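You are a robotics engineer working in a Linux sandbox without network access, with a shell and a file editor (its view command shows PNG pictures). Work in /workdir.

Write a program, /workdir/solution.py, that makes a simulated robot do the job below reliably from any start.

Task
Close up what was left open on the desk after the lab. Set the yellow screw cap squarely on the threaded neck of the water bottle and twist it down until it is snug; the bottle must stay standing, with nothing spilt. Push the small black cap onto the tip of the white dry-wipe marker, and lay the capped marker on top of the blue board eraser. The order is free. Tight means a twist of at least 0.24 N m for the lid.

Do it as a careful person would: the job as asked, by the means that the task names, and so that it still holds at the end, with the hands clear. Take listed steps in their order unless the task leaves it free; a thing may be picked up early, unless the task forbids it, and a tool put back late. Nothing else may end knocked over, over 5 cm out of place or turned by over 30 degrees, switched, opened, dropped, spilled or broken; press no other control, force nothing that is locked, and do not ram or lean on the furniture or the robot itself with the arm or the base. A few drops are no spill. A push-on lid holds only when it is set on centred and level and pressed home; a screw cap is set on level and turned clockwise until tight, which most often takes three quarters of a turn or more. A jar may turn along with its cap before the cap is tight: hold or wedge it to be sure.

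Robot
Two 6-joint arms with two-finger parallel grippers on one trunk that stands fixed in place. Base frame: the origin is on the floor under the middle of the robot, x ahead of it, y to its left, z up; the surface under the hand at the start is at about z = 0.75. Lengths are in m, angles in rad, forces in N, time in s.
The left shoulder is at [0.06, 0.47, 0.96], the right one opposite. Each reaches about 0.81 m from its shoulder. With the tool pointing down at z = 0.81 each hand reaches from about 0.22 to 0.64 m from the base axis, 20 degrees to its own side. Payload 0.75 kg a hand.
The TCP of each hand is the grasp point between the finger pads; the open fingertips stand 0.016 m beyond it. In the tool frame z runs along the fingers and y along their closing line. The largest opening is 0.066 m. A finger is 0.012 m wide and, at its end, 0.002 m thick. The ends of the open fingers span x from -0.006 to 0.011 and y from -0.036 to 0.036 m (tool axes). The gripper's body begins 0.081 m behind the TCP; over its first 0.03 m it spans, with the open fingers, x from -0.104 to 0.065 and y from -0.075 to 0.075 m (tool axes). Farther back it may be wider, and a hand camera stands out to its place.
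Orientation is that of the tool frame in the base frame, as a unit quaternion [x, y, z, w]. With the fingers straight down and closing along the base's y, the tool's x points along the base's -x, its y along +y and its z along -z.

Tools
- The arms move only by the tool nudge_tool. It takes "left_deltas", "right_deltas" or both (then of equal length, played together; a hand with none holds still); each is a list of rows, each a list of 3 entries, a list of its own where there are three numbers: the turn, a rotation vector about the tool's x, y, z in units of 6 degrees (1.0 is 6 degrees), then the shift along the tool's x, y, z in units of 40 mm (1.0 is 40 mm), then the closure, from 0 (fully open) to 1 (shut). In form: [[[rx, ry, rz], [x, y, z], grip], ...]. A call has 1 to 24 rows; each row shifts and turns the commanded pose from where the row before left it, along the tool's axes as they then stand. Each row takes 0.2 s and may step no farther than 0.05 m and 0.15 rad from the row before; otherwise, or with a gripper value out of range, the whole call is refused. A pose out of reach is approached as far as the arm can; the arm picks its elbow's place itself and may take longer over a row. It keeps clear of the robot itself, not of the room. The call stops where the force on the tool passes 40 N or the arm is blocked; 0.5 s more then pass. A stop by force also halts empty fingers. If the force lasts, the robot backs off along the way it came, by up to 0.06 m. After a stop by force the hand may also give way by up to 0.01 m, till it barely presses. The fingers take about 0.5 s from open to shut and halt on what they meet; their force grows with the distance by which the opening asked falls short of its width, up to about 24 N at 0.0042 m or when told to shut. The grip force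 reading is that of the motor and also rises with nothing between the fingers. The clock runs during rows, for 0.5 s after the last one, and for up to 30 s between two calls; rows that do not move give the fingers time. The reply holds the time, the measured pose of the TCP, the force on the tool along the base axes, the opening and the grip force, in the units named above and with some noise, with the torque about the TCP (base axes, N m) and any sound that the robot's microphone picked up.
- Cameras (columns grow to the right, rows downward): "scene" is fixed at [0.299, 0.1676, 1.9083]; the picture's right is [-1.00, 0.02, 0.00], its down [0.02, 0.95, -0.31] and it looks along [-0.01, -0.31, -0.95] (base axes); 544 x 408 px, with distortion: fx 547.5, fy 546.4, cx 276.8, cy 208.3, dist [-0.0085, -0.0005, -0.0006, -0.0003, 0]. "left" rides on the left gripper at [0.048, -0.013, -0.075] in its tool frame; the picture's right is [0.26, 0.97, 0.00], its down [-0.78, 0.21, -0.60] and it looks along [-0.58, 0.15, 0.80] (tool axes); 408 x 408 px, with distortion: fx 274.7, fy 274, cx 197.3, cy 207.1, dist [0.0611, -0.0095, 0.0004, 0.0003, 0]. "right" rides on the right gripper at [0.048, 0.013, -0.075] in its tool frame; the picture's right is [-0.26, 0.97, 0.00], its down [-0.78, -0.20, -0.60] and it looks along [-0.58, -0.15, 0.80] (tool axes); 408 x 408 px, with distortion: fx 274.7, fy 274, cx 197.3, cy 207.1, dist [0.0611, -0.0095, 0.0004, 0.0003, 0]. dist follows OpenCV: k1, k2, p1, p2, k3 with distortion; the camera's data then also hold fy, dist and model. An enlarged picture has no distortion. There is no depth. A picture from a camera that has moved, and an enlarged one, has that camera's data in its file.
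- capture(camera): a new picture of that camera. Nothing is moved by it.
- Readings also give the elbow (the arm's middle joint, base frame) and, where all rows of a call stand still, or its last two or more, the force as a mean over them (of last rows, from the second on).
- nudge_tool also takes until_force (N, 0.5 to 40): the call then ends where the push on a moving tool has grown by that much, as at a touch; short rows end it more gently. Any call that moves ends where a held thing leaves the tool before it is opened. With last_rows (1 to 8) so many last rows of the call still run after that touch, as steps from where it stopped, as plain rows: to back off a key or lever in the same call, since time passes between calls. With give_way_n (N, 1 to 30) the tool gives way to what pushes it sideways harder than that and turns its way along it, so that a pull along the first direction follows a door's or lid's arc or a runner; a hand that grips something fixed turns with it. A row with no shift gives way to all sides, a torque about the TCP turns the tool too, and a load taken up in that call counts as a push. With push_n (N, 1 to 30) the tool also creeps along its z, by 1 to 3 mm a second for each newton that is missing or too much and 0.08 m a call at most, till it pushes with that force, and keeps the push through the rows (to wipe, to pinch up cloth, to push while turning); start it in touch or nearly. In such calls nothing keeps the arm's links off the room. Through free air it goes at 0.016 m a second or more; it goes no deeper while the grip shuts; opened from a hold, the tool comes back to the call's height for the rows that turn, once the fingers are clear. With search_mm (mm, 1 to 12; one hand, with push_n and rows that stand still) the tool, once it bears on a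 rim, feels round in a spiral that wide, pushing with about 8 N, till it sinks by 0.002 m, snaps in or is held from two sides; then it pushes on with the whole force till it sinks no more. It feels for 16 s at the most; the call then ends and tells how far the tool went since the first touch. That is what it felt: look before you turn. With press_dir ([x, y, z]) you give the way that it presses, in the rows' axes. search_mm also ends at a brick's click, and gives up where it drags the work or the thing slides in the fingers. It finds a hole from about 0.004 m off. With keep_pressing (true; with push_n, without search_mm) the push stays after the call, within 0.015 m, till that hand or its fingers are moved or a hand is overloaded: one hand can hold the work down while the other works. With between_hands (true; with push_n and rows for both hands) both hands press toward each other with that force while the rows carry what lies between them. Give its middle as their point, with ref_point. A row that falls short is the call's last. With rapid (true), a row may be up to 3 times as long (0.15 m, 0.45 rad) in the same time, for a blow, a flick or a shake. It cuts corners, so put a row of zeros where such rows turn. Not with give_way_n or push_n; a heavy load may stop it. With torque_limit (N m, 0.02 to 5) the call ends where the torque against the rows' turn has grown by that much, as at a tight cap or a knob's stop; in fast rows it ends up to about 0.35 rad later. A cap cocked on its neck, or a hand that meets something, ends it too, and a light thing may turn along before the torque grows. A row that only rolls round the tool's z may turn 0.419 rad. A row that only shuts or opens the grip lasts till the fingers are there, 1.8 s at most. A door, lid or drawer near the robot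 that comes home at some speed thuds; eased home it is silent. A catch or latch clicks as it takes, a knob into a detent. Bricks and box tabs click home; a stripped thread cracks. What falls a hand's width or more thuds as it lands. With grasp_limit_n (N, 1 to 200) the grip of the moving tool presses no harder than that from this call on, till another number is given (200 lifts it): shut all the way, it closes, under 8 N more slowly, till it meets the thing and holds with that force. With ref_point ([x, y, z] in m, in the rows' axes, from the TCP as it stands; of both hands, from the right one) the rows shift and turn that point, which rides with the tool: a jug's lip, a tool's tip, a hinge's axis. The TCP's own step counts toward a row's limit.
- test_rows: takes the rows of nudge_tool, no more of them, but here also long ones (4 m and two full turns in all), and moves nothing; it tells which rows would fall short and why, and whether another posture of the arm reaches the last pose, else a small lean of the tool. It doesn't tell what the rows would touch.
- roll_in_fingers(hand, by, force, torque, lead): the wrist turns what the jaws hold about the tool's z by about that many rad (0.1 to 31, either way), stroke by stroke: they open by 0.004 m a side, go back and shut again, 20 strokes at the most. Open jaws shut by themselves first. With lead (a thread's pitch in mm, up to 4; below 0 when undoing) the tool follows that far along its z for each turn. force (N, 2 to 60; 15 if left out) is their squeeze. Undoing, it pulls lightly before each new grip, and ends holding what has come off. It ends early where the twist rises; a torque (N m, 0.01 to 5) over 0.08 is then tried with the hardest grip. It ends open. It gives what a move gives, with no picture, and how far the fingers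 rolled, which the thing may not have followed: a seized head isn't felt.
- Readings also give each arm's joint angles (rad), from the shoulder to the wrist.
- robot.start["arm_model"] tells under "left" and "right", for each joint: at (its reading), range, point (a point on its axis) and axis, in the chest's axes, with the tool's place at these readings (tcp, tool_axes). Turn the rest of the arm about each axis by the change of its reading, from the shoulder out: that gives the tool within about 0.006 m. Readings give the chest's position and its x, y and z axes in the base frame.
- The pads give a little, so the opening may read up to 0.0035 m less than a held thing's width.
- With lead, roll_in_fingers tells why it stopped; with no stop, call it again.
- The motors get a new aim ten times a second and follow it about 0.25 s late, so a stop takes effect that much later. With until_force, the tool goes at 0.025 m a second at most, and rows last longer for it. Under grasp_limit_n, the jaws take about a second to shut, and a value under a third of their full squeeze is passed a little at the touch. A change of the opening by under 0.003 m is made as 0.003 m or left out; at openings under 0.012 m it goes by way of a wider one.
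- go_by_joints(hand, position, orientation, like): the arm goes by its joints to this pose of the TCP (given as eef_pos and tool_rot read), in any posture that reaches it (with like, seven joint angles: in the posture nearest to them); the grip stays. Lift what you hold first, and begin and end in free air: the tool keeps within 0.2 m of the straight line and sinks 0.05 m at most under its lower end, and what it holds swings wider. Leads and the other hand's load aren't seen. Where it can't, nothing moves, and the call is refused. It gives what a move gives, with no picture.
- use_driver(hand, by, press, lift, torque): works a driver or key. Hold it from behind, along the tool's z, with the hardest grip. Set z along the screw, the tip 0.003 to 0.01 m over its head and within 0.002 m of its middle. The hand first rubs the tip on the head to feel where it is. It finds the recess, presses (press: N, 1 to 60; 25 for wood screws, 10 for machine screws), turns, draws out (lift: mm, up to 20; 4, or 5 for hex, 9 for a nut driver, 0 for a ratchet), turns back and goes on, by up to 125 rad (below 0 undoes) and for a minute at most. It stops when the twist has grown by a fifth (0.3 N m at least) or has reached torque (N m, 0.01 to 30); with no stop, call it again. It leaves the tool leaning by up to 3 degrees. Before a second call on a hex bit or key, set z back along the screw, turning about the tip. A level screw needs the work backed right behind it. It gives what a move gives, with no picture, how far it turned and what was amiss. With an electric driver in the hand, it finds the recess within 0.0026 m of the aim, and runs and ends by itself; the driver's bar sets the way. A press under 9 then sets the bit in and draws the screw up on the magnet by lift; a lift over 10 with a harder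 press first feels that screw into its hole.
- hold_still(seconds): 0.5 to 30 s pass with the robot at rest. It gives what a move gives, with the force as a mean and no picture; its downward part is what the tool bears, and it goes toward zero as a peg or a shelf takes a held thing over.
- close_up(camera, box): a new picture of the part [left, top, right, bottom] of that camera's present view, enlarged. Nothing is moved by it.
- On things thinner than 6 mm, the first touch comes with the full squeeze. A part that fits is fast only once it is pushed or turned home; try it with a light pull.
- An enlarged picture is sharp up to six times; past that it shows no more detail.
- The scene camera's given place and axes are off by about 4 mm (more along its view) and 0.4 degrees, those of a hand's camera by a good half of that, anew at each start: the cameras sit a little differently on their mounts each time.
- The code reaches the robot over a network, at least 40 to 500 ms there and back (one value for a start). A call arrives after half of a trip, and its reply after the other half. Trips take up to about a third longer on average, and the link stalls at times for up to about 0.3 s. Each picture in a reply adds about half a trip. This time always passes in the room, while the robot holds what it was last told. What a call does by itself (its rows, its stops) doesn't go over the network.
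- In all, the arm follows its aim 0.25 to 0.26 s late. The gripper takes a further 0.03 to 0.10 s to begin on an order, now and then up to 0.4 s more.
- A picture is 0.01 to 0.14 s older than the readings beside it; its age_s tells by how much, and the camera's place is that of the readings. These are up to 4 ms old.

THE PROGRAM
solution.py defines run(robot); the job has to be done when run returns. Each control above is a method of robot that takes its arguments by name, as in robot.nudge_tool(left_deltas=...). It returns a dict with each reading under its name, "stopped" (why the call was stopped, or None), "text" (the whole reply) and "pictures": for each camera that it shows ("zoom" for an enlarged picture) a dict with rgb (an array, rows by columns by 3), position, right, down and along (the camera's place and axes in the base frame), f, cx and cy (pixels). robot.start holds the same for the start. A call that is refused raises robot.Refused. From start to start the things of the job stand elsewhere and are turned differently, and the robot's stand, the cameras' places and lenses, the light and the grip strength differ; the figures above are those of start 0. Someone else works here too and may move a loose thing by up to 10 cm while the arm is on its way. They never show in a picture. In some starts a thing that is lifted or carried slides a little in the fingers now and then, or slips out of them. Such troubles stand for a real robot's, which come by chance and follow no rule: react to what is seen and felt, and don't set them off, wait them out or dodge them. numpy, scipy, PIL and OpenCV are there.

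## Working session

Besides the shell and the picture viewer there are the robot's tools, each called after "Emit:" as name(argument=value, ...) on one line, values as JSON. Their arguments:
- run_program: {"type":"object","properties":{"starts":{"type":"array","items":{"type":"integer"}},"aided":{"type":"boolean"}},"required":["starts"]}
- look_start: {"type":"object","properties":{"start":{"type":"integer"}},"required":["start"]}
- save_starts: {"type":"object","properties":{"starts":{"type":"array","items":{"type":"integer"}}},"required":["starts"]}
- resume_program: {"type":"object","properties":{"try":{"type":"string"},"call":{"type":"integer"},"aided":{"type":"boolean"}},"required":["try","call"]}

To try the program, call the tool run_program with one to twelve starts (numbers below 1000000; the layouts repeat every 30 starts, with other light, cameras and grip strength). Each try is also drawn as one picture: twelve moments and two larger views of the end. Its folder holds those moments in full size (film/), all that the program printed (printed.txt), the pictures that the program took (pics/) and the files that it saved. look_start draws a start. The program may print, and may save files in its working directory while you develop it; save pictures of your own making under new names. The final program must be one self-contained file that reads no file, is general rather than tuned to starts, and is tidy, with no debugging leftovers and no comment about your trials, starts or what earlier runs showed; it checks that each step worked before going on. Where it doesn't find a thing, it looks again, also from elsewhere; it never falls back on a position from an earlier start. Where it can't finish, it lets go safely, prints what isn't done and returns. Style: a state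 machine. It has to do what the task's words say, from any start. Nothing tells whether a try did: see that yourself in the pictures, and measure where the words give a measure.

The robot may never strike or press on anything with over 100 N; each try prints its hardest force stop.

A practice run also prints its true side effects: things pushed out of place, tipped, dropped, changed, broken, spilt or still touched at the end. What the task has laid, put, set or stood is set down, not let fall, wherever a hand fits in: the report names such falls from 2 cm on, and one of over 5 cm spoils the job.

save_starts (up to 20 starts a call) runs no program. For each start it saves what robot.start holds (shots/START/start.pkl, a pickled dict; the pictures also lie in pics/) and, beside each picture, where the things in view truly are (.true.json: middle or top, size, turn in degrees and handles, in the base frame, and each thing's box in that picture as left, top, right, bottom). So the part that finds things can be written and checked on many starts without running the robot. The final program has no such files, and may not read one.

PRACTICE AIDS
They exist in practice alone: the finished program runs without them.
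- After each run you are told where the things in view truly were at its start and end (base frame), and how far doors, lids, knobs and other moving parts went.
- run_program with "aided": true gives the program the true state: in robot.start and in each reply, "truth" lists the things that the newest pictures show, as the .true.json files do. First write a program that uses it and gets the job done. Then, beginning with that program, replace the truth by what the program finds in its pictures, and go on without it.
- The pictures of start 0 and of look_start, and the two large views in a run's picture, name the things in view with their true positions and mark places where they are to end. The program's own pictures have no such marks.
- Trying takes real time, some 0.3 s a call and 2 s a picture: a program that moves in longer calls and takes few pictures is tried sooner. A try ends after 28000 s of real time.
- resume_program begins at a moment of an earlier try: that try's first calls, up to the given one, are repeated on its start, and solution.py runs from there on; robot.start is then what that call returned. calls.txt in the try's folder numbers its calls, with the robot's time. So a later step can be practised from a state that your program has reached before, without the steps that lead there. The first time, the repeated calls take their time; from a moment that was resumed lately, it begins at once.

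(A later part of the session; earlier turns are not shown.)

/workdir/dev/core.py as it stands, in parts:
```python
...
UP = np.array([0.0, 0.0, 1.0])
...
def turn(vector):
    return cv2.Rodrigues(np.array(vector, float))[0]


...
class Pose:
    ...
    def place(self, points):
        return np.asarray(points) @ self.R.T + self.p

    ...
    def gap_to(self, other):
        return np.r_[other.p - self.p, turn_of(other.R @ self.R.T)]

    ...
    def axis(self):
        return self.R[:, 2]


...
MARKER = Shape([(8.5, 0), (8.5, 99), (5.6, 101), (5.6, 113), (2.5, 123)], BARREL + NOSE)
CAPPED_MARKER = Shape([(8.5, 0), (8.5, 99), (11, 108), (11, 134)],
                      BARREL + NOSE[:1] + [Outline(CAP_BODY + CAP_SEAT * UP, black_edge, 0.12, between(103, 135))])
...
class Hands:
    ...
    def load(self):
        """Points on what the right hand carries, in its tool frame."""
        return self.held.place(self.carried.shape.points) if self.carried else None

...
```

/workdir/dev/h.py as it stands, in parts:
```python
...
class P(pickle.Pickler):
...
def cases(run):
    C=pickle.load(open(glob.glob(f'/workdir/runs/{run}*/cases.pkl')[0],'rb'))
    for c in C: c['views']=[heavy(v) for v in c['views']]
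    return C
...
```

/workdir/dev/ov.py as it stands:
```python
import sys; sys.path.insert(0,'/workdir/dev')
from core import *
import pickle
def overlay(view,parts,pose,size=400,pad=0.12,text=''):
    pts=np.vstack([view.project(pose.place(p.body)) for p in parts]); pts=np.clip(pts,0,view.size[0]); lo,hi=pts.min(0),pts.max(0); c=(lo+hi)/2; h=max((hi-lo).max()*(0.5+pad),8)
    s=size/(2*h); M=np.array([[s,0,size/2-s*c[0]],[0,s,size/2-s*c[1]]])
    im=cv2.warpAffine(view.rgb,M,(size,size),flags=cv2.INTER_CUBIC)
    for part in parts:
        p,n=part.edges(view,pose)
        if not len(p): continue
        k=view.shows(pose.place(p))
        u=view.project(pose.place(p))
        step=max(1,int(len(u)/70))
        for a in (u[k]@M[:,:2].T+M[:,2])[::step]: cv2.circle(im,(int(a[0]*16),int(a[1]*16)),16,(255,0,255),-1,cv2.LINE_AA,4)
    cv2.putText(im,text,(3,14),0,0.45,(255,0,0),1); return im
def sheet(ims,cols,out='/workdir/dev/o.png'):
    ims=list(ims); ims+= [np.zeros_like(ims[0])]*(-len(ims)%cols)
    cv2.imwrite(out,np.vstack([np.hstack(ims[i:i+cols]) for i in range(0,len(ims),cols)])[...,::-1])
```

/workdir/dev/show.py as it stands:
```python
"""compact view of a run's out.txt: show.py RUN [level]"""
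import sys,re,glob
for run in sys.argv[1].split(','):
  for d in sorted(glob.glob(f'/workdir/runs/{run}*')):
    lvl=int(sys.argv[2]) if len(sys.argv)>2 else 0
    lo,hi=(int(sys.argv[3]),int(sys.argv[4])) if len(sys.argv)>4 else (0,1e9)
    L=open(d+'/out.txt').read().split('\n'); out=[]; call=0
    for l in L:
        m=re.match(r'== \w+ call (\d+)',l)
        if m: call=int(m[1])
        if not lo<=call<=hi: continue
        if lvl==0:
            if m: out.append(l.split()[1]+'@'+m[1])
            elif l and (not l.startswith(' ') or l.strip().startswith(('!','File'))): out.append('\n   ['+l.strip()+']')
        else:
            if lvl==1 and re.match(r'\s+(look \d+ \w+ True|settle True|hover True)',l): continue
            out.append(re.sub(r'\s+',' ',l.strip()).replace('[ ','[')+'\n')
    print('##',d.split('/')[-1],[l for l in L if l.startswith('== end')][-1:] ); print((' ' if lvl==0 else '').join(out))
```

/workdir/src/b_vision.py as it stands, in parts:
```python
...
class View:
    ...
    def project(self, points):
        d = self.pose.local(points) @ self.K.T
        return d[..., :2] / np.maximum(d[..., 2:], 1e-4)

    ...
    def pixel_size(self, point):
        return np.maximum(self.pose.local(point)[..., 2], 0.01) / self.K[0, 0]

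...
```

```bash
cd /workdir; python dev/show.py 026_start0 1 0 215 | cut -c1-200 | head -150
```

```text
## 026_start0 ['== end call 438 t 1093.7 real 1561']
== start call 0 t 0 real 0
== survey call 8 t 5.6 real 18
fit 10 seat_camera [2.22 2.32 -0.02] [-0. 0. -0.] 1.00 0.86
rejected sighting
look 12 right False [0. 0. 0.] [0. 0. 0.]
rejected sighting
look 14 right False [0. 0. 0.] [0. 0. 0.]
rejected sighting
look 16 right False [0. 0. 0.] [0. 0. 0.]
rejected sighting
look 18 right False [0. 0. 0.] [0. 0. 0.]
rejected sighting
look 20 right False [0. 0. 0.] [0. 0. 0.]
rejected sighting
look 22 right False [0. 0. 0.] [0. 0. 0.]
rejected sighting
look 24 right False [0. 0. 0.] [0. 0. 0.]
found bottle [315.7 -383.69 856.5 ] tilt 0.0 az 0
found eraser None
found screw cap None
found marker None
found marker cap None
decide: the eraser was not found
== recover call 24 t 52.9 real 96
== survey call 24 t 52.9 real 96
rejected sighting
look 26 right False [0. 0. 0.] [0. 0. 0.]
rejected sighting
look 28 right False [0. 0. 0.] [0. 0. 0.]
rejected sighting
look 30 right False [0. 0. 0.] [0. 0. 0.]
rejected sighting
look 32 right False [0. 0. 0.] [0. 0. 0.]
rejected sighting
look 34 right False [0. 0. 0.] [0. 0. 0.]
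rejected sighting
look 36 right False [0. 0. 0.] [0. 0. 0.]
found bottle [313.88 -383.4 856.5 ] tilt 0.0 az 0
found eraser [281.49 -226.65 764. ] tilt 0.0 az 0
found screw cap [232.93 -313.18 756.5 ] tilt 0.0 az 0
found marker None
found marker cap None
== shift_bottle call 40 t 108.5 real 181
fit 44 fit_resting [0. 0. 0.] [0. 0. 0.] 0.00 0.00
shift_bottle: the bottle is not where it was
== recover call 44 t 128.5 real 206
== survey call 44 t 128.5 real 206
found bottle [310.53 -367.53 856.5 ] tilt 0.0 az 0
found eraser [282.31 -227.91 764. ] tilt 0.0 az 0
found screw cap [233.88 -313.47 756.5 ] tilt 0.0 az 0
found marker [532.61 -74.15 758.5 ] tilt 90.0 az 45
found marker cap [374.39 -128.96 767. ] tilt 0.0 az 0
== lay_down call 53 t 150.6 real 237
marker pick p[0.518, -0.089, 0.77] lean15 az45 q[1.1 0. 0.9 -0.1] | put p[0.516, -0.211, 0.77] lean15 az112 q[1.3 0.3 1. -1.7]
fit 57 fit_resting [1.01 1.45 0. ] [0. 0. 0.05] 1.00 0.89
fit 60 fit_resting [-0.26 -0.3 0. ] [0. 0. 0.03] 1.00 0.92
grip 68 0.0158 24.4
fit 70 sight_in_hand [0.23 0.45 -0.34] [0.03 -0.04 -0.24] 0.69 0.98
in hand True moved [-0.4 -0.1 0.4] [0.06 -0.05 0.23] middle [531.66 -74.28 791.99] tilt 91.1 az 45
truth marker [0.539, -0.074, 0.793] yaw -45.0 tilt 90 [0.781, 0.805]
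fit 73 sight_in_hand [-0.03 0.05 -0.15] [0.03 0.01 -0.04] 0.66 0.98
in hand True moved [-0.03 -0.04 0.13] [0.01 -0.03 0.04] middle [507.89 -191.17 801.75] tilt 90.1 az 113
truth marker [0.515, -0.191, 0.802] yaw 23.0 tilt 89 [0.79, 0.814]
truth marker [0.516, -0.191, 0.758] yaw 23.0 tilt 90 [0.747, 0.77]
believed [508.7 -191.84 758.5 ]
fit 84 fit_resting [-0.61 0.24 0. ] [0. 0. 0.32] 1.00 0.84
== stand_up call 84 t 204.7 real 309
marker pick p[0.51, -0.197, 0.765] lean40 az-67 q[1. -0.6 1.4 -1. ] | put p[0.511, -0.198, 0.806] lean50 az120 q[1.1 0.8 1.4 -2.1]
fit 87 fit_resting [1.09 -1.02 0. ] [0. 0. 0.11] 1.00 0.81
grip 96 0.0158 24.0
fit 98 sight_in_hand [0.06 0.63 -1.34] [-0.95 -0.39 0.13] 0.73 0.95
in hand True moved [-1.99 -0.18 1.52] [0.07 1.03 -0.1 ] middle [509.35 -190.79 801.13] tilt 90.9 az 113
truth marker [0.516, -0.19, 0.803] yaw 23.0 tilt 90 [0.792, 0.815]
fit 103 sight_in_hand [-0.35 0. -1.45] [-0.34 0.17 0. ] 0.75 0.95
in hand True moved [0.87 -0.04 1.23] [-0.2 0.21 0.25] middle [508.53 -190.27 857.67] tilt 0.4 az 102
truth marker [0.517, -0.191, 0.858] yaw 55.0 tilt 1 [0.797, 0.919]
truth marker [0.516, -0.192, 0.811] yaw 55.0 tilt 0 [0.75, 0.872]
believed [508.23 -192.16 811.5 ]
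fit 115 fit_resting [0.66 -1.52 0. ] [0. 0. 0.] 1.00 0.67
== set_cap_on call 115 t 255.2 real 356
fit 118 fit_resting [0.03 0.54 0. ] [0. 0. -0.] 1.00 0.90
fit 122 fit_resting [-0.07 -0.03 0. ] [0. 0. -0.] 1.00 0.59
fit 125 fit_resting [-0. 0.1 0. ] [0. 0. 0.] 1.00 0.56
grip 137 0.0179 24.4
fit 139 sight_in_hand [-0.13 0.29 -0.3 ] [0.66 0.14 0. ] 0.55 0.78
in hand True moved [-0.11 0.06 0.3 ] [0.04 -0.67 0. ] middle [376.59 -126.84 814.29] tilt 1.0 az -104
truth marker cap [0.385, -0.126, 0.815] yaw -45.0 tilt 1 [0.798, 0.832]
fit 142 fit_resting [-0.42 0.76 0. ] [0. 0. 0.] 1.00 0.81
fit 144 sight_in_hand [-1.92 -1.27 -0.37] [-0.8 1.06 0. ] 0.59 0.80
in hand True moved [1.91 -0.1 0.39] [0.17 1.32 -0. ] middle [509.4 -192.27 905.22] tilt 1.1 az 45
truth marker cap [0.517, -0.192, 0.903] yaw -123.0 tilt 0 [0.886, 0.92]
fit 146 fit_resting [0.35 0.12 0. ] [0. 0. 0.] 0.93 0.87
hover False in 12 161 err [3.67 3.09 12.45] [0.68 -1.28 -0.02] F [6.4, 4.1, 11.2] T [-0.35, 0.47, 0.02] w 0.0179
truth marker cap [0.534, -0.181, 0.759] yaw -124.0 tilt 90 [0.745, 0.773]
== press_cap call 167 t 337.1 real 429
fit 169 fit_resting [-1.15 5.84 0. ] [0. 0. -0.] 1.00 0.06
press_cap: the marker is not where it was
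== recover call 169 t 337.1 real 431
== survey call 169 t 337.1 real 431
found bottle [310.42 -367.46 856.5 ] tilt 0.0 az 0
found eraser [282.12 -227.95 764. ] tilt 0.0 az 0
found screw cap [233.63 -313.64 756.5 ] tilt 0.0 az 0
found marker [452.2 -230.61 758.5 ] tilt 90.0 az -147
found marker cap [526.4 -181.83 759.5 ] tilt 90.0 az 143
decide: there is no room to go on
== recover call 178 t 360.7 real 510
== survey call 178 t 360.7 real 510
found bottle [310.42 -367.53 856.5 ] tilt 0.0 az 0
found eraser [282.07 -227.93 764. ] tilt 0.0 az 0
found screw cap [233.82 -313.57 756.5 ] tilt 0.0 az 0
found marker [452.19 -230.59 758.5 ] tilt 90.0 az -147
found marker cap [526.46 -181.74 759.5 ] tilt 90.0 az 143
== shift_bottle call 186 t 409.9 real 588
fit 190 fit_resting [-0.55 0.97 0. ] [0. 0. 0.] 1.00 0.95
fit 193 fit_resting [-0.08 -0.29 0. ] [0. 0. -0.] 1.00 0.86
grip 197 0.0267 24.1
fit 198 sight_in_hand [-0.58 -0.43 0. ] [0. -0. -0.] 0.54 0.90
in hand True moved [0.66 0.29 0. ] [0. -0. 0.] middle [309.57 -367.49 856.5 ] tilt 0.2 az -30
truth bottle [0.317, -0.366, 0.857] yaw -38.0 tilt 0 [0.75, 0.963]
fit 200 sight_in_hand [0.03 0.03 -0.35] [0. 0. -0.] 0.54 0.91
in hand True moved [-0.03 -0.01 0.35] [-0. 0. 0.] middle [310.94 -367.31 866.34] tilt 0.4 az -173
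truth bottle [0.318, -0.365, 0.867] yaw -38.0 tilt 1 [0.76, 0.974]
fit 201 sight_in_hand [0.02 0.03 -0.11] [0. 0. -0.] 0.54 0.93
in hand True moved [-0.04 0. 0.11] [-0. 0. 0.] middle [310.96 -367.28 866.23] tilt 0.4 az -173
truth bottle [0.318, -0.365, 0.867] yaw -38.0 tilt 1 [0.76, 0.974]
shift_bottle: no clear way for the right arm
== recover call 201 t 461.1 real 626
fit 204 sight_in_hand [0.02 0.02 -0.1 ] [0. 0. -0.] 0.54 0.93
in hand True moved [-0.03 -0.01 0.1 ] [-0. 0. 0.] middle [311.86 -366.66 865.43] tilt 0.2 az -148
truth bottle [0.319, -0.365, 0.866] yaw -39.0 tilt 0 [0.759, 0.973]
truth bottle [0.318, -0.365, 0.856] yaw -39.0 tilt 0 [0.75, 0.963]
believed [312.16 -366.01 856.5 ]
== survey call 213 t 480.8 real 644
found bottle [312.52 -366.94 856.5 ] tilt 0.0 az 0
found eraser [282.27 -227.91 764. ] tilt 0.0 az 0
found screw cap [233.96 -313.68 756.5 ] tilt 0.0 az 0
found marker [452.25 -230.55 758.5 ] tilt 90.0 az -147
found marker cap [526.36 -181.79 759.5 ] tilt 90.0 az 143
decide: there is no room to go on
```

View /workdir/runs/026_start0/film.png

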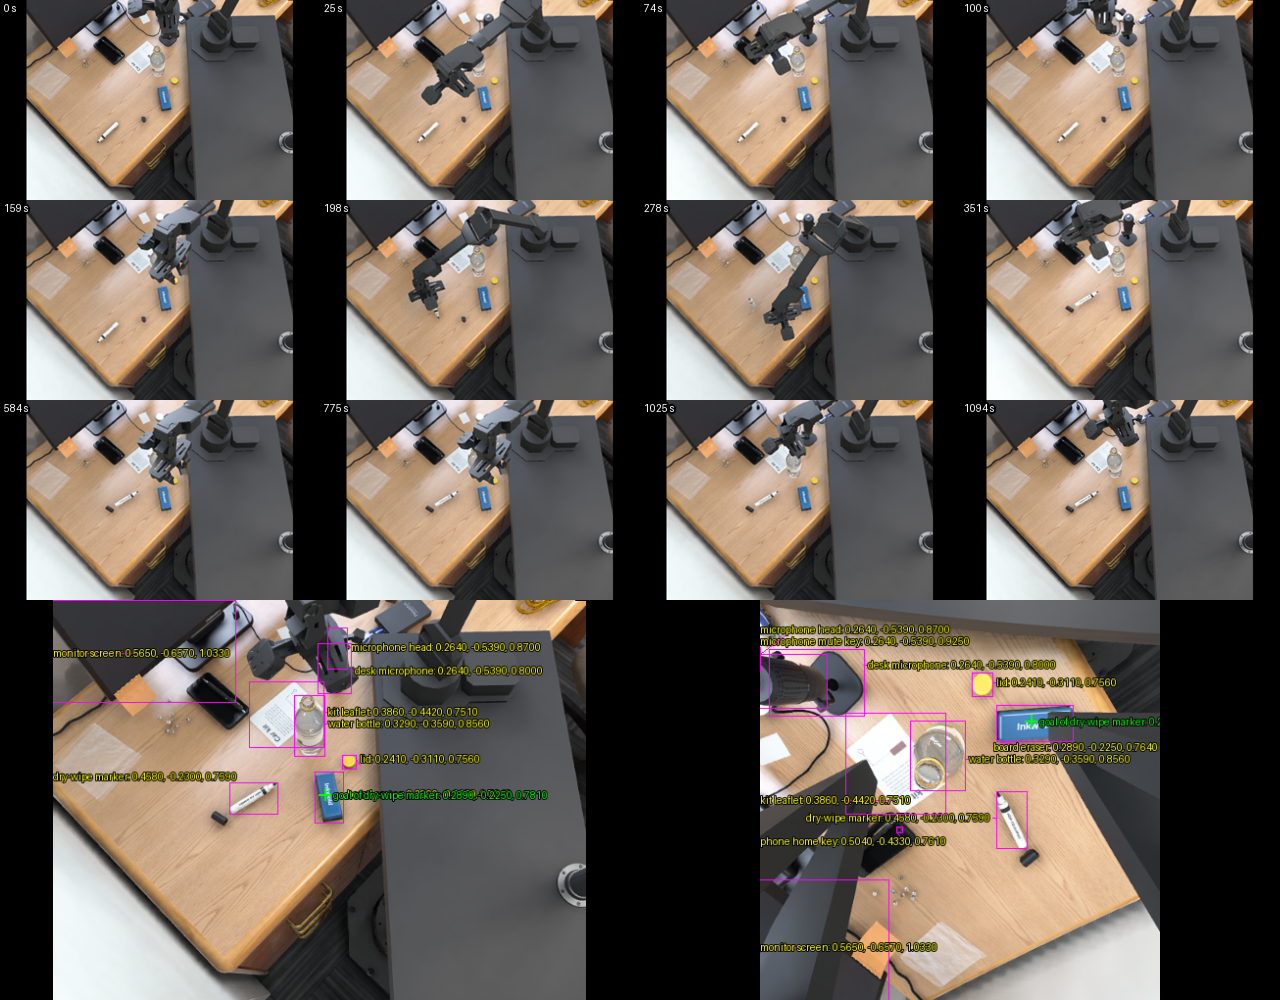

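```bash
cd /workdir; python dev/show.py 026_start0 2 0 23 | cut -c1-200 | head -12;  python dev/show.py 026_start0 2 115 166 | cut -c1-200 | tail -14; cat > /tmp/lg.py <<'E'
import sys,pickle,glob,numpy as np
np.set_printoptions(precision=1,suppress=True,linewidth=200)
run,lo,hi=sys.argv[1],int(sys.argv[2]),int(sys.argv[3]); side=sys.argv[4] if len(sys.argv)>4 else 'right'
L=pickle.load(open(glob.glob(f'/workdir/runs/{run}*/log.pkl')[0],'rb'))
for i in range(lo,min(hi+1,len(L))):
    n,k,r=L[i]
    rows=k.get(side+'_deltas')
    if n=='nudge_tool': print(i,n,'t',r['time'],len(rows) if rows else '-', np.array(r[side+'_eef_pos'])*1e3,'F',r[side+'_force'],'w',r[side+'_width'],r[side+'_finger_force'],r['stopped'] or '',r.get('heard',''))
    else:
        p=list(r['pictures'].values())[0]; print(i,n,k,'t',r.get('time'),'age',p.get('age_s'),np.array(p['position'])*1e3)
E
cp /tmp/lg.py dev/lg.py; python dev/lg.py 026_start0 8 14; python dev/lg.py 026_start0 140 168
```

```text
## 026_start0 ['== end call 438 t 1093.7 real 1561']
== start call 0 t 0 real 0
== survey call 8 t 5.6 real 18
fit 10 seat_camera [2.22 2.32 -0.02] [-0. 0. -0.] 1.00 0.86
look 10 right True [-0.43 -34.67 18.94] [5.07 1.48 3.24]
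rejected sighting
look 12 right False [0. 0. 0.] [0. 0. 0.]
rejected sighting
look 14 right False [0. 0. 0.] [0. 0. 0.]
rejected sighting
look 16 right False [0. 0. 0.] [0. 0. 0.]
rejected sighting
fit 139 sight_in_hand [-0.13 0.29 -0.3 ] [0.66 0.14 0. ] 0.55 0.78
in hand True moved [-0.11 0.06 0.3 ] [0.04 -0.67 0. ] middle [376.59 -126.84 814.29] tilt 1.0 az -104
truth marker cap [0.385, -0.126, 0.815] yaw -45.0 tilt 1 [0.798, 0.832]
look 141 right True [0.23 -0.27 0.13] [-0.08 0.06 -0.08]
fit 142 fit_resting [-0.42 0.76 0. ] [0. 0. 0.] 1.00 0.81
fit 144 sight_in_hand [-1.92 -1.27 -0.37] [-0.8 1.06 0. ] 0.59 0.80
in hand True moved [1.91 -0.1 0.39] [0.17 1.32 -0. ] middle [509.4 -192.27 905.22] tilt 1.1 az 45
truth marker cap [0.517, -0.192, 0.903] yaw -123.0 tilt 0 [0.886, 0.92]
look 145 right True [-0.71 0.26 -0.84] [-0.02 0.09 -0.01]
fit 146 fit_resting [0.35 0.12 0. ] [0. 0. 0.] 0.93 0.87
hover True in 3 149 err [0.91 1.11 3.71] [0.07 -0.3 0.07] F [12.1, 6.5, -3.7] T [-0.02, 0.11, 0.02] w 0.0179
hover False in 12 161 err [3.67 3.09 12.45] [0.68 -1.28 -0.02] F [6.4, 4.1, 11.2] T [-0.35, 0.47, 0.02] w 0.0179
truth marker cap [0.534, -0.181, 0.759] yaw -124.0 tilt 90 [0.745, 0.773]

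8 close_up {'camera': 'scene', 'box': [151, 244, 332, 380]} t None age 0.11 [ 299.   167.6 1908.3]
9 nudge_tool t 14.0 13 [ 269.1 -330.3 1121.1] F [-8.7, -5.6, -7.6] w 0.066 0.1  
10 close_up {'camera': 'right', 'box': [0, 0, 408, 408]} t None age 0.042 [ 239.2 -327.4 1205.2]
11 nudge_tool t 19.2 15 [ 418.8 -305.3 1071.4] F [-12.6, -8.1, -5.7] w 0.066 0.1  
12 close_up {'camera': 'right', 'box': [0, 0, 408, 408]} t None age 0.018 [ 416.4 -329.8 1157.4]
13 nudge_tool t 24.6 14 [ 378.2 -183.1 1054.7] F [-14.2, -13.8, -9.7] w 0.066 0.0  
14 close_up {'camera': 'right', 'box': [0, 0, 408, 408]} t None age 0.041 [ 339.1 -192.1 1135. ]
140 nudge_tool t 295.9 12 [ 518.3 -186.4  934.1] F [-21.0, -12.7, -4.2] w 0.0179 24.3  
141 close_up {'camera': 'right', 'box': [0, 0, 408, 408]} t None age 0.048 [ 469.6 -199.2 1008.6]
142 close_up {'camera': 'right', 'box': [95, 0, 296, 201]} t None age 0.03 [ 469.8 -199.2 1008.6]
143 nudge_tool t 299.7 5 [ 520.7 -185.8  918.2] F [3.8, 3.1, 5.3] w 0.0179 23.9  
144 close_up {'camera': 'right', 'box': [118, 77, 277, 236]} t None age 0.032 [ 471.  -198.1  992. ]
145 close_up {'camera': 'right', 'box': [0, 0, 408, 408]} t None age 0.021 [ 471.  -198.1  991.8]
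146 close_up {'camera': 'right', 'box': [92, 0, 299, 206]} t None age 0.017 [ 470.9 -198.2  991.3]
147 nudge_tool t 304.0 4 [ 522.2 -184.3  909.1] F [23.0, 14.4, 0.9] w 0.0179 24.7  
148 nudge_tool t 305.4 2 [ 521.5 -186.2  904.2] F [12.5, 7.6, 3.0] w 0.0179 23.9  
149 nudge_tool t 306.8 2 [ 521.6 -185.5  907.7] F [12.1, 6.5, -3.7] w 0.0179 23.7  
150 nudge_tool t 308.6 4 [ 523.2 -183.1  904.2] F [-3.9, -1.7, 9.1] w 0.0179 24.4  
151 nudge_tool t 310.2 3 [ 524.9 -183.1  904.4] F [9.8, 6.4, 12.6] w 0.0179 24.4  
152 nudge_tool t 312.0 4 [ 525.1 -183.3  904.4] F [6.2, 4.6, 11.2] w 0.0179 24.5  
153 nudge_tool t 313.7 4 [ 524.2 -182.9  904.2] F [9.3, 6.4, 13.2] w 0.0179 24.2  
154 nudge_tool t 315.5 4 [ 524.6 -182.5  904.4] F [8.3, 6.1, 12.1] w 0.0179 24.2  
155 nudge_tool t 317.2 4 [ 524.6 -182.8  903.6] F [16.2, 10.7, 14.2] w 0.0179 24.0  
156 nudge_tool t 319.0 4 [ 524.6 -182.8  903.6] F [10.8, 7.3, 13.7] w 0.0179 24.1  
157 nudge_tool t 320.8 4 [ 524.4 -182.9  903.6] F [2.9, 2.3, 9.5] w 0.0179 23.9  
158 nudge_tool t 322.6 4 [ 524.2 -183.1  903.6] F [6.4, 4.2, 11.0] w 0.0179 23.6  
159 nudge_tool t 324.4 4 [ 524.3 -183.   903.6] F [5.0, 3.3, 9.2] w 0.0179 24.1  
160 nudge_tool t 326.2 4 [ 524.3 -183.5  903.6] F [5.3, 3.4, 11.2] w 0.0179 23.7  
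161 nudge_tool t 327.8 3 [ 524.3 -183.5  903.5] F [6.4, 4.1, 11.2] w 0.0179 24.2  
162 nudge_tool t 329.5 3 [ 522.8 -184.4  884. ] F [-2.2, -0.9, 2.4] w 0.0179 24.2  
163 nudge_tool t 331.1 3 [ 520.4 -185.3  876.8] F [-0.2, 0.6, 4.1] w 0.0179 23.9  
164 nudge_tool t 332.9 4 [ 519.8 -186.1  869.8] F [2.3, 1.2, 5.3] w 0.0179 23.8  
165 nudge_tool t 335.1 3 [ 519.3 -185.8  869.2] F [-9.6, -5.2, -1.9] w 0.0377 0.1  
166 nudge_tool t 337.1 5 [ 521.6 -186.1  913. ] F [0.1, -0.3, -7.3] w 0.0377 0.1  
167 capture {'camera': 'right'} t None age 0.024 [ 472.  -198.5  987. ]
168 close_up {'camera': 'right', 'box': [0, 0, 408, 408]} t None age 0.028 [ 472.1 -198.4  987.4]
```

```bash
cd /workdir; python dev/show.py 026_start6 2 139 174 | cut -c1-200;  python dev/show.py 026_start6 1 427 436 | cut -c1-200; python dev/show.py 026_start21 1 306 386 | cut -c1-200 | grep -v "^fit\|in hand" | tail -45
```

```text
## 026_start6 ['== end call 533 t 837.9 real 1074']
== lay_on_eraser call 139 t 191.1 real 319
marker pick p[0.313, -0.183, 0.812] lean55 az-90 q[1.3 -0.4 1.8 -0.4] | put p[0.468, -0.251, 0.798] lean35 az150 q[1.2 0.4 1.5 -2.4]
look 144 right True [-0.49 0.01 -0.23] [0.12 -0.08 0.04]
fit 145 fit_resting [0.09 1.19 0. ] [0. 0. -0.] 0.61 0.67
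settle True in 7 153 err [-0.55 -0.59 -0.28] [0. 0.24 0.2 ] F [0.8, -0.2, -7.9] T [0.16, -0.01, 0.03] w 0.0327
grip 154 0.0156 28.8
fit 156 sight_in_hand [0.22 -0.17 -0.93] [0.05 -0.28 0. ] 0.41 0.78
in hand True moved [-0.63 0.11 0.72] [0.16 -0.05 0.23] middle [314.74 -193.41 859.85] tilt 0.7 az 130
truth marker [0.304, -0.198, 0.855] yaw -137.0 tilt 1 [0.794, 0.916]
look 159 right True [1.64 -0.84 -0.58] [0.18 0.36 -0.18]
fit 160 fit_resting [-1.57 0.48 0. ] [0. 0. -0.23] 0.32 0.94
look 162 right True [0.49 0.34 -0.06] [-0.05 0.11 0.02]
fit 163 sight_in_hand [-0.71 0.49 -0.28] [-0.07 -0.1 -0.02] 0.41 0.85
in hand True moved [-0.63 -0.04 0.6 ] [0.01 0.12 0.02] middle [475.02 -250.68 832.92] tilt 89.2 az -30
truth marker [0.458, -0.251, 0.832] yaw -120.0 tilt 89 [0.819, 0.844]
hover True in 4 167 err [1.14 0.36 4.84] [0.19 -0.59 -0.05] F [15.6, 5.4, -0.8] T [-0.12, 0.38, 0.16] w 0.0156
truth marker [0.456, -0.253, 0.788] yaw -118.0 tilt 88 [0.774, 0.803]
believed [472.55 -252.83 786.5 ]
look 174 right True [0.52 -0.1 0.45] [-0.01 -0.06 0.07]
fit 175 fit_resting [-4.74 2.32 0. ] [0. 0. 0.35] 0.67 0.75

## 026_start6 ['== end call 533 t 837.9 real 1074']
== survey call 427 t 513.4 real 708
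found bottle [378.09 -293.59 859. ] tilt 0.0 az 0
found eraser [473.12 -254.07 764. ] tilt 0.0 az 0
found screw cap None
found marker [493.36 -210.67 758.5 ] tilt 90.0 az -35
found marker cap None
decide: there is no room to go on
== recover call 436 t 532.0 real 734
== survey call 436 t 532.0 real 734
found bottle [378.03 -293.57 859. ] tilt 0.0 az 0
found eraser [473.05 -254.06 764. ] tilt 0.0 az 0
found screw cap None
found marker [493.47 -210.6 758.5 ] tilt 90.0 az -35
found marker cap None
decide: there is no room to go on

## 026_start21 ['== end call 476 t 897.2 real 1234']
== shift_bottle call 306 t 366.7 real 551
settle False in 12 326 err [0.72 1.1 0.63] [-0.24 0.04 0.26] F [3.9, 4.3, 5.3] T [-0.19, 0.3, -0.06] w 0.0476
grip 327 0.0273 24.6
truth bottle [0.384, -0.139, 0.857] yaw -1.0 tilt 0 [0.75, 0.963]
truth bottle [0.386, -0.139, 0.866] yaw -1.0 tilt 0 [0.76, 0.973]
truth bottle [0.386, -0.139, 0.867] yaw -1.0 tilt 0 [0.76, 0.973]
truth bottle [0.39, -0.148, 0.862] yaw -1.0 tilt 0 [0.755, 0.969]
truth bottle [0.391, -0.158, 0.863] yaw -1.0 tilt 0 [0.756, 0.97]
truth bottle [0.395, -0.17, 0.864] yaw -1.0 tilt 0 [0.757, 0.97]
truth bottle [0.4, -0.181, 0.865] yaw -1.0 tilt 0 [0.759, 0.972]
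truth bottle [0.402, -0.193, 0.865] yaw -1.0 tilt 0 [0.758, 0.972]
truth bottle [0.407, -0.205, 0.865] yaw -1.0 tilt 0 [0.758, 0.972]
truth bottle [0.41, -0.215, 0.865] yaw -1.0 tilt 0 [0.758, 0.972]
truth bottle [0.412, -0.225, 0.865] yaw -1.0 tilt 0 [0.758, 0.972]
truth bottle [0.415, -0.237, 0.865] yaw -1.0 tilt 0 [0.758, 0.971]
truth bottle [0.417, -0.249, 0.864] yaw -1.0 tilt 0 [0.757, 0.971]
truth bottle [0.419, -0.259, 0.865] yaw -1.0 tilt 1 [0.758, 0.972]
truth bottle [0.421, -0.27, 0.865] yaw -1.0 tilt 0 [0.758, 0.972]
truth bottle [0.425, -0.28, 0.865] yaw -1.0 tilt 0 [0.759, 0.972]
truth bottle [0.429, -0.292, 0.866] yaw -1.0 tilt 1 [0.759, 0.973]
truth bottle [0.428, -0.292, 0.866] yaw -1.0 tilt 1 [0.759, 0.973]
truth bottle [0.427, -0.292, 0.856] yaw -1.0 tilt 0 [0.75, 0.963]
believed [424.16 -298.01 859. ]
decide: there is no room to go on
== recover call 378 t 441.2 real 648
== survey call 378 t 441.2 real 648
found bottle [423.58 -298.26 859. ] tilt 0.0 az 0
found eraser [220.15 -206.48 764. ] tilt 0.0 az 0
found screw cap None
found marker [489.39 -177.49 817. ] tilt 0.0 az 0
found marker cap None
decide: there is no room to go on
```

View /workdir/runs/026_start6/film.png

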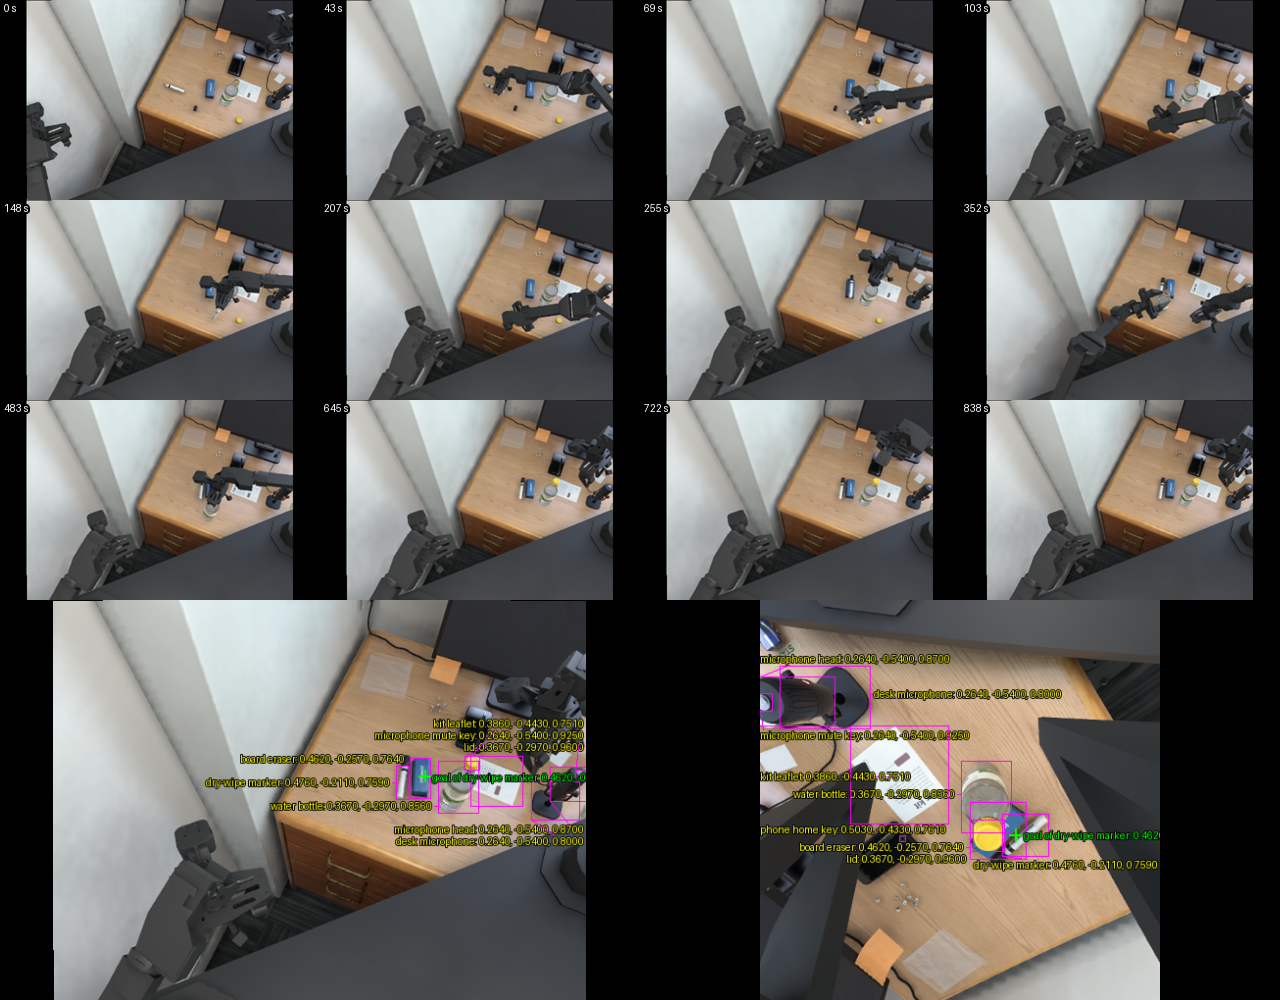

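```bash
cd /workdir; cat > dev/trk.py <<'E'
import sys,pickle,glob,numpy as np
run,name,lo,hi=sys.argv[1],sys.argv[2],int(sys.argv[3]),int(sys.argv[4])
L=pickle.load(open(glob.glob(f'/workdir/runs/{run}*/log.pkl')[0],'rb')); last=None; t=0
for i in range(lo,min(hi+1,len(L))):
    n,k,r=L[i]; t=r.get('time',t)
    if r.get('pictures'):
        T={x['name']:x for x in r.get('truth',[])}
        s=[(m,T[m]['centre'],T[m]['yaw'],T[m]['tilt']) for m in name.split(',') if m in T]
        if s and s!=last: print(i,t,s); last=s
E
python dev/trk.py 026_start6 "dry-wipe marker,marker cap" 160 440 | head -30; for s in 1 4 10; do echo $s; python dev/trk.py 026_start$s "dry-wipe marker,marker cap" 160 480 | tail -6; done; python - <<'E'
import pickle,glob
L=pickle.load(open('/workdir/runs/026_start6/log.pkl','rb'))
print([x for x in L[175][2]['truth'] if 'marker' in x['name']])
E
```

```text
160 0 [('dry-wipe marker', [0.51, -0.353, 0.89], -120.0, 90), ('marker cap', [0.558, -0.381, 0.888], -120.0, 90)]
162 224.9 [('dry-wipe marker', [0.459, -0.251, 0.832], -120.0, 89), ('marker cap', [0.506, -0.279, 0.831], -118.0, 89)]
163 224.9 [('dry-wipe marker', [0.458, -0.251, 0.832], -120.0, 89), ('marker cap', [0.506, -0.279, 0.831], -118.0, 89)]
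173 239.6 [('dry-wipe marker', [0.456, -0.253, 0.788], -118.0, 88), ('marker cap', [0.503, -0.281, 0.79], -112.0, 88)]
195 263.4 [('dry-wipe marker', [0.463, -0.24, 0.787], -119.0, 89), ('marker cap', [0.511, -0.268, 0.788], -119.0, 89)]
197 265.0 [('dry-wipe marker', [0.476, -0.211, 0.759], 55.0, 90), ('marker cap', [0.523, -0.242, 0.759], 55.0, 90)]
430 518.8 [('dry-wipe marker', [0.476, -0.211, 0.759], 55.0, 90)]
432 523.3 [('dry-wipe marker', [0.476, -0.211, 0.759], 55.0, 90), ('marker cap', [0.523, -0.242, 0.759], 55.0, 90)]
436 532.0 [('dry-wipe marker', [0.476, -0.211, 0.759], 55.0, 90)]
440 549.0 [('dry-wipe marker', [0.476, -0.211, 0.759], 55.0, 90), ('marker cap', [0.523, -0.242, 0.759], 55.0, 90)]
1
160 0 [('dry-wipe marker', [0.407, -0.25, 0.83], -29.0, 90), ('marker cap', [0.435, -0.202, 0.83], -29.0, 90)]
170 237.4 [('dry-wipe marker', [0.404, -0.249, 0.787], -28.0, 89), ('marker cap', [0.432, -0.2, 0.787], -28.0, 89)]
4
167 240.6 [('dry-wipe marker', [0.324, -0.254, 0.787], -20.0, 89), ('marker cap', [0.342, -0.201, 0.788], 161.0, 89)]
10
160 0 [('dry-wipe marker', [0.478, -0.151, 0.811], -108.0, 0), ('marker cap', [0.477, -0.152, 0.867], -135.0, 0)]
171 224.6 [('dry-wipe marker', [0.478, -0.15, 0.859], -108.0, 0), ('marker cap', [0.477, -0.151, 0.914], -135.0, 0)]
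173 229.3 [('dry-wipe marker', [0.355, -0.188, 0.89], -117.0, 90), ('marker cap', [0.404, -0.215, 0.891], -117.0, 90)]
176 232.0 [('dry-wipe marker', [0.257, -0.185, 0.833], -118.0, 90), ('marker cap', [0.305, -0.212, 0.834], -118.0, 90)]
177 232.0 [('dry-wipe marker', [0.256, -0.185, 0.833], -118.0, 90), ('marker cap', [0.305, -0.212, 0.834], -118.0, 90)]
186 244.5 [('dry-wipe marker', [0.254, -0.184, 0.787], -118.0, 89), ('marker cap', [0.302, -0.211, 0.788], -118.0, 90)]
[{'name': 'dry-wipe marker', 'centre': [0.456, -0.253, 0.788], 'size': [0.017, 0.017, 0.122], 'yaw': -118.0, 'tilt': 88, 'foot_top_z': [0.774, 0.803]}, {'name': 'marker cap', 'centre': [0.503, -0.281, 0.79], 'size': [0.022, 0.019, 0.034], 'yaw': -112.0, 'tilt': 88, 'foot_top_z': [0.776, 0.803]}]
```

```bash
cd /workdir/dev; cat > t_cl.py <<'E'
from h import *
ims=[]
for d in sorted(glob.glob('/workdir/runs/02[06]*/cases.pkl')):
    run=d.split('/')[-2]; C=cases(run)
    for c in C:
        if c['kind']=='fit_resting' and c['shape']=='CAPPED_MARKER' and abs(c['guess'].axis[2])<.5 and c['guess'].p[2]>.775:
            v=c['views'][0]; P=c['fit'].pose; u=v.project(P.place(UP*.117)); r=0.03/v.pixel_size(P.place(UP*.117))
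            M=np.array([[150/r,0,150-u[0]*150/r],[0,150/r,150-u[1]*150/r]]); im=cv2.warpAffine(v.rgb,M,(300,300),flags=cv2.INTER_CUBIC)
            im=(255*(im/255.)**.55).astype(np.uint8); t=c['truth']['marker cap']
            cv2.putText(im,f"{run[1:]} {c['call']} {t['foot_top_z']}",(3,15),0,.42,(255,0,0)); ims.append(im)
            g=c['guess'].gap_to(P); print(run,c['call'],'lateral',round(g[:3]@P.R[:,0]*1e3,1),t['centre'],t['foot_top_z'],t['tilt'])
ov.sheet(ims,4,'o.png')
E
python t_cl.py; cd ..; for s in 0 5 7; do echo $s; python dev/trk.py 020_start$s "dry-wipe marker,marker cap" 160 780 | tail -3; done
```

```text
020_start0 226 lateral 0.4 [0.28, -0.181, 0.788] [0.774, 0.803] 89
020_start5 283 lateral 0.6 [0.269, -0.181, 0.787] [0.778, 0.797] 90
020_start7 393 lateral 4.7 [0.478, -0.202, 0.787] [0.773, 0.8] 90
026_start1 172 lateral 0.1 [0.432, -0.2, 0.787] [0.776, 0.799] 89
026_start10 188 lateral 1.1 [0.302, -0.211, 0.788] [0.775, 0.801] 90
026_start4 169 lateral -1.2 [0.342, -0.201, 0.788] [0.774, 0.803] 89
026_start6 175 lateral -0.4 [0.503, -0.281, 0.79] [0.776, 0.803] 88
0
210 352.9 [('dry-wipe marker', [0.243, -0.237, 0.841], 8.0, 91), ('marker cap', [0.233, -0.182, 0.841], -172.0, 91)]
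213 356.0 [('dry-wipe marker', [0.289, -0.23, 0.83], 9.0, 91), ('marker cap', [0.279, -0.175, 0.83], -172.0, 91)]
224 374.1 [('dry-wipe marker', [0.29, -0.235, 0.787], 10.0, 89), ('marker cap', [0.28, -0.181, 0.788], -170.0, 89)]
5
271 379.1 [('dry-wipe marker', [0.299, -0.253, 0.843], 61.0, 91), ('marker cap', [0.251, -0.225, 0.841], 61.0, 91)]
274 380.8 [('dry-wipe marker', [0.322, -0.213, 0.831], 61.0, 91), ('marker cap', [0.274, -0.185, 0.83], 61.0, 91)]
281 389.4 [('dry-wipe marker', [0.317, -0.209, 0.787], 61.0, 90), ('marker cap', [0.269, -0.181, 0.787], 61.0, 90)]
7
378 541.7 [('dry-wipe marker', [0.416, -0.164, 0.84], -83.0, 90), ('marker cap', [0.472, -0.159, 0.839], -85.0, 90)]
381 544.0 [('dry-wipe marker', [0.423, -0.211, 0.829], -84.0, 90), ('marker cap', [0.478, -0.206, 0.828], -84.0, 90)]
391 556.6 [('dry-wipe marker', [0.423, -0.208, 0.787], -88.0, 89), ('marker cap', [0.478, -0.202, 0.787], -83.0, 90)]
```

View /workdir/dev/o.png

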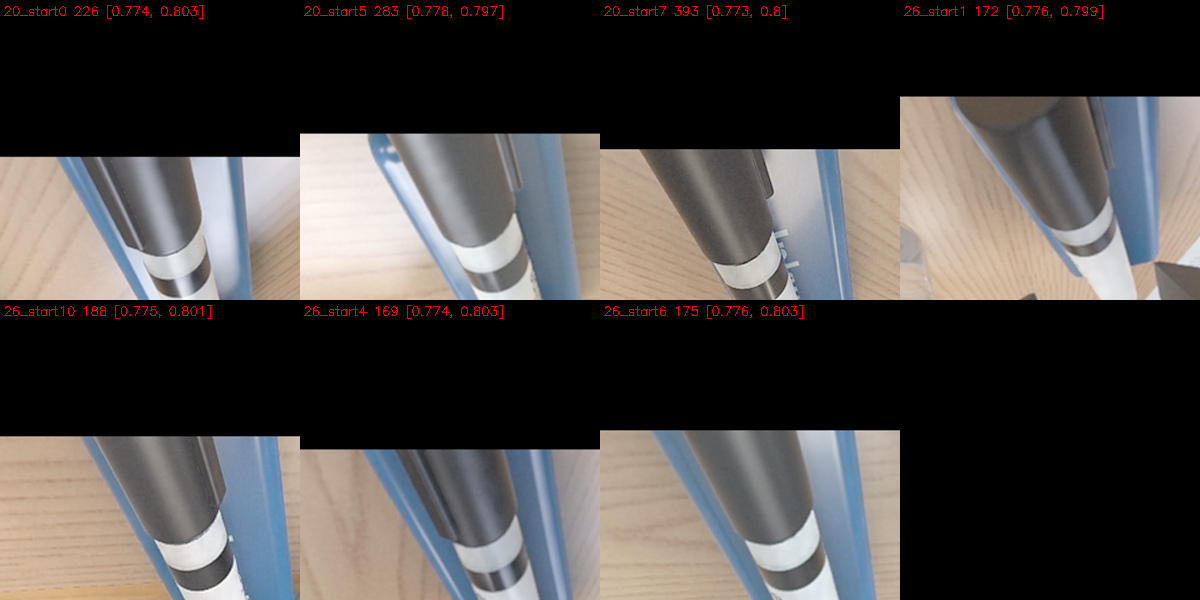

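```bash
cd /workdir/dev; cat > t_off.py <<'E'
from h import *
class R: pass
for d in sorted(glob.glob('/workdir/runs/02[06]*/cases.pkl')):
    run=d.split('/')[-2]; snaps=sorted(glob.glob(f'/workdir/runs/{run}/snap_*.pkl'),key=lambda p:int(p.split('_')[-1][:-4]))
    L=pickle.load(open(f'/workdir/runs/{run}/log.pkl','rb'))
    T={}
    for n,k,r in L[:60]:
        for t in r.get('truth',[]): T.setdefault(t['name'],t)
    line=run
    for p in [snaps[2],snaps[4],snaps[6]]:
        D,name,_=load(p,R()); m=D['right'].model; e=D['eraser']
        if e.pose is None: continue
        true=np.array(T['board eraser']['centre']); mid=np.array([.4,-.2,.75])
        est=mid+m.x[:3]+turn(m.x[3:6])@(true-mid)-true
        line+=f" | {name[:8]} off {(e.middle-true)[:2]*1e3} est {est*1e3} sd {np.sqrt(m.covariance[0,0])*1e3:.1f}"
    print(line)
E
python t_off.py; python show.py 020_start0 2 0 20 | head -8
```

```text
020_start0 | lay_down off [-6.82 -1.99] est [-1.51 -3.12  1.39] sd 2.8 | set_cap_ off [-6.82 -1.99] est [-0.28 -3.56  1.35] sd 2.1 | lay_on_e off [-6.82 -1.99] est [-0.16 -3.51  1.14] sd 1.9
020_start1 | lay_down off [0.01 0.9 ] est [ 8.49 -2.66  1.3 ] sd 2.8 | set_cap_ off [0.01 0.9 ] est [ 8.58 -0.68  1.39] sd 1.9 | lay_on_e off [0.01 0.9 ] est [ 9.07 -0.57  1.48] sd 1.8
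020_start4 | lay_down off [-4.82  4.4 ] est [-6.04  3.64 -4.83] sd 2.9 | set_cap_ off [-4.82  4.4 ] est [-6.28  2.92  2.31] sd 2.1 | lay_on_e off [-4.82  4.4 ] est [-5.23  5.04  2.82] sd 1.9
020_start5 | lay_down off [ -2.8  -17.22] est [ -0.57 -14.47   2.09] sd 2.9 | lay_down off [ -2.82 -17.22] est [  0.7  -15.25   2.67] sd 2.4 | lay_down off [ -2.84 -17.2 ] est [  0.84 -15.05   3.24] sd 2.3
020_start6 | lay_down off [11.94  2.82] est [ 7.55  2.56 -0.43] sd 2.9 | set_cap_ off [11.94  2.82] est [ 7.54  1.35 -5.  ] sd 2.0 | lay_on_e off [11.94  2.82] est [ 7.25  0.99 -5.42] sd 1.9
020_start7 | lay_down off [-7.06 10.86] est [-7.3   4.73 -1.24] sd 2.8 | set_cap_ off [-7.06 10.86] est [-5.66  6.05  1.09] sd 1.9 | survey off [-7.06 10.86] est [-5.39  6.36  1.51] sd 1.8
026_start0 | survey off [-7.51 -1.65] est [ 4.35 -7.2  -2.5 ] sd 2.8 | stand_up off [-6.69 -2.91] est [ 0.72 -6.3   0.15] sd 2.0
026_start1 | lay_down off [-0.81  0.41] est [ 9.   -2.18  0.91] sd 2.8 | set_cap_ off [-0.81  0.41] est [ 8.83 -0.78  1.65] sd 1.9 | lay_on_e off [-0.81  0.41] est [ 9.16 -0.64  1.77] sd 1.8
026_start10 | lay_down off [-1.98 -9.09] est [-7.2  -1.62  3.31] sd 2.9 | set_cap_ off [-1.98 -9.09] est [-7.33 -2.78 -1.87] sd 2.0 | lay_on_e off [-1.98 -9.09] est [-7.73 -2.98 -2.27] sd 1.9
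026_start21 | lay_down off [-2.91 -6.58] est [-6.07 -6.44  2.01] sd 2.8 | set_cap_ off [-2.91 -6.58] est [-5.38 -6.61  1.13] sd 2.0 | shift_bo off [-2.91 -6.58] est [-5.61 -6.75  0.92] sd 1.9
026_start4 | lay_down off [-4.83  3.79] est [-5.97  3.89 -4.92] sd 2.9 | set_cap_ off [-4.83  3.79] est [-6.15  3.59  2.62] sd 2.1 | lay_on_e off [-4.83  3.79] est [-5.2   5.31  2.82] sd 1.9
026_start6 | lay_down off [11.02  2.94] est [ 7.7   2.29 -0.01] sd 2.9 | set_cap_ off [11.02  2.94] est [ 6.56  2.5  -4.37] sd 1.9 | lay_on_e off [11.02  2.94] est [ 6.86  2.33 -3.77] sd 1.9
## 020_start0 ['== end call 392 t 677.8 real 2636']
== start call 0 t 0 real 0
== survey call 8 t 5.6 real 13
fit 10 seat_camera [2.28 2.36 -0.14] [-0.01 0.01 -0. ] 1.00 0.86
look 10 right True [-4.68 -4.05 0.3 ] [-0.56 1.01 1.79]
look 12 right True [-1.39 0.74 0.19] [0.11 0.18 -0.03]
look 14 right True [-0.43 0.63 -1.04] [-0.12 0.07 -0.03]
look 16 right True [0.45 0.58 0.41] [-0.07 0.01 -0.11]
```

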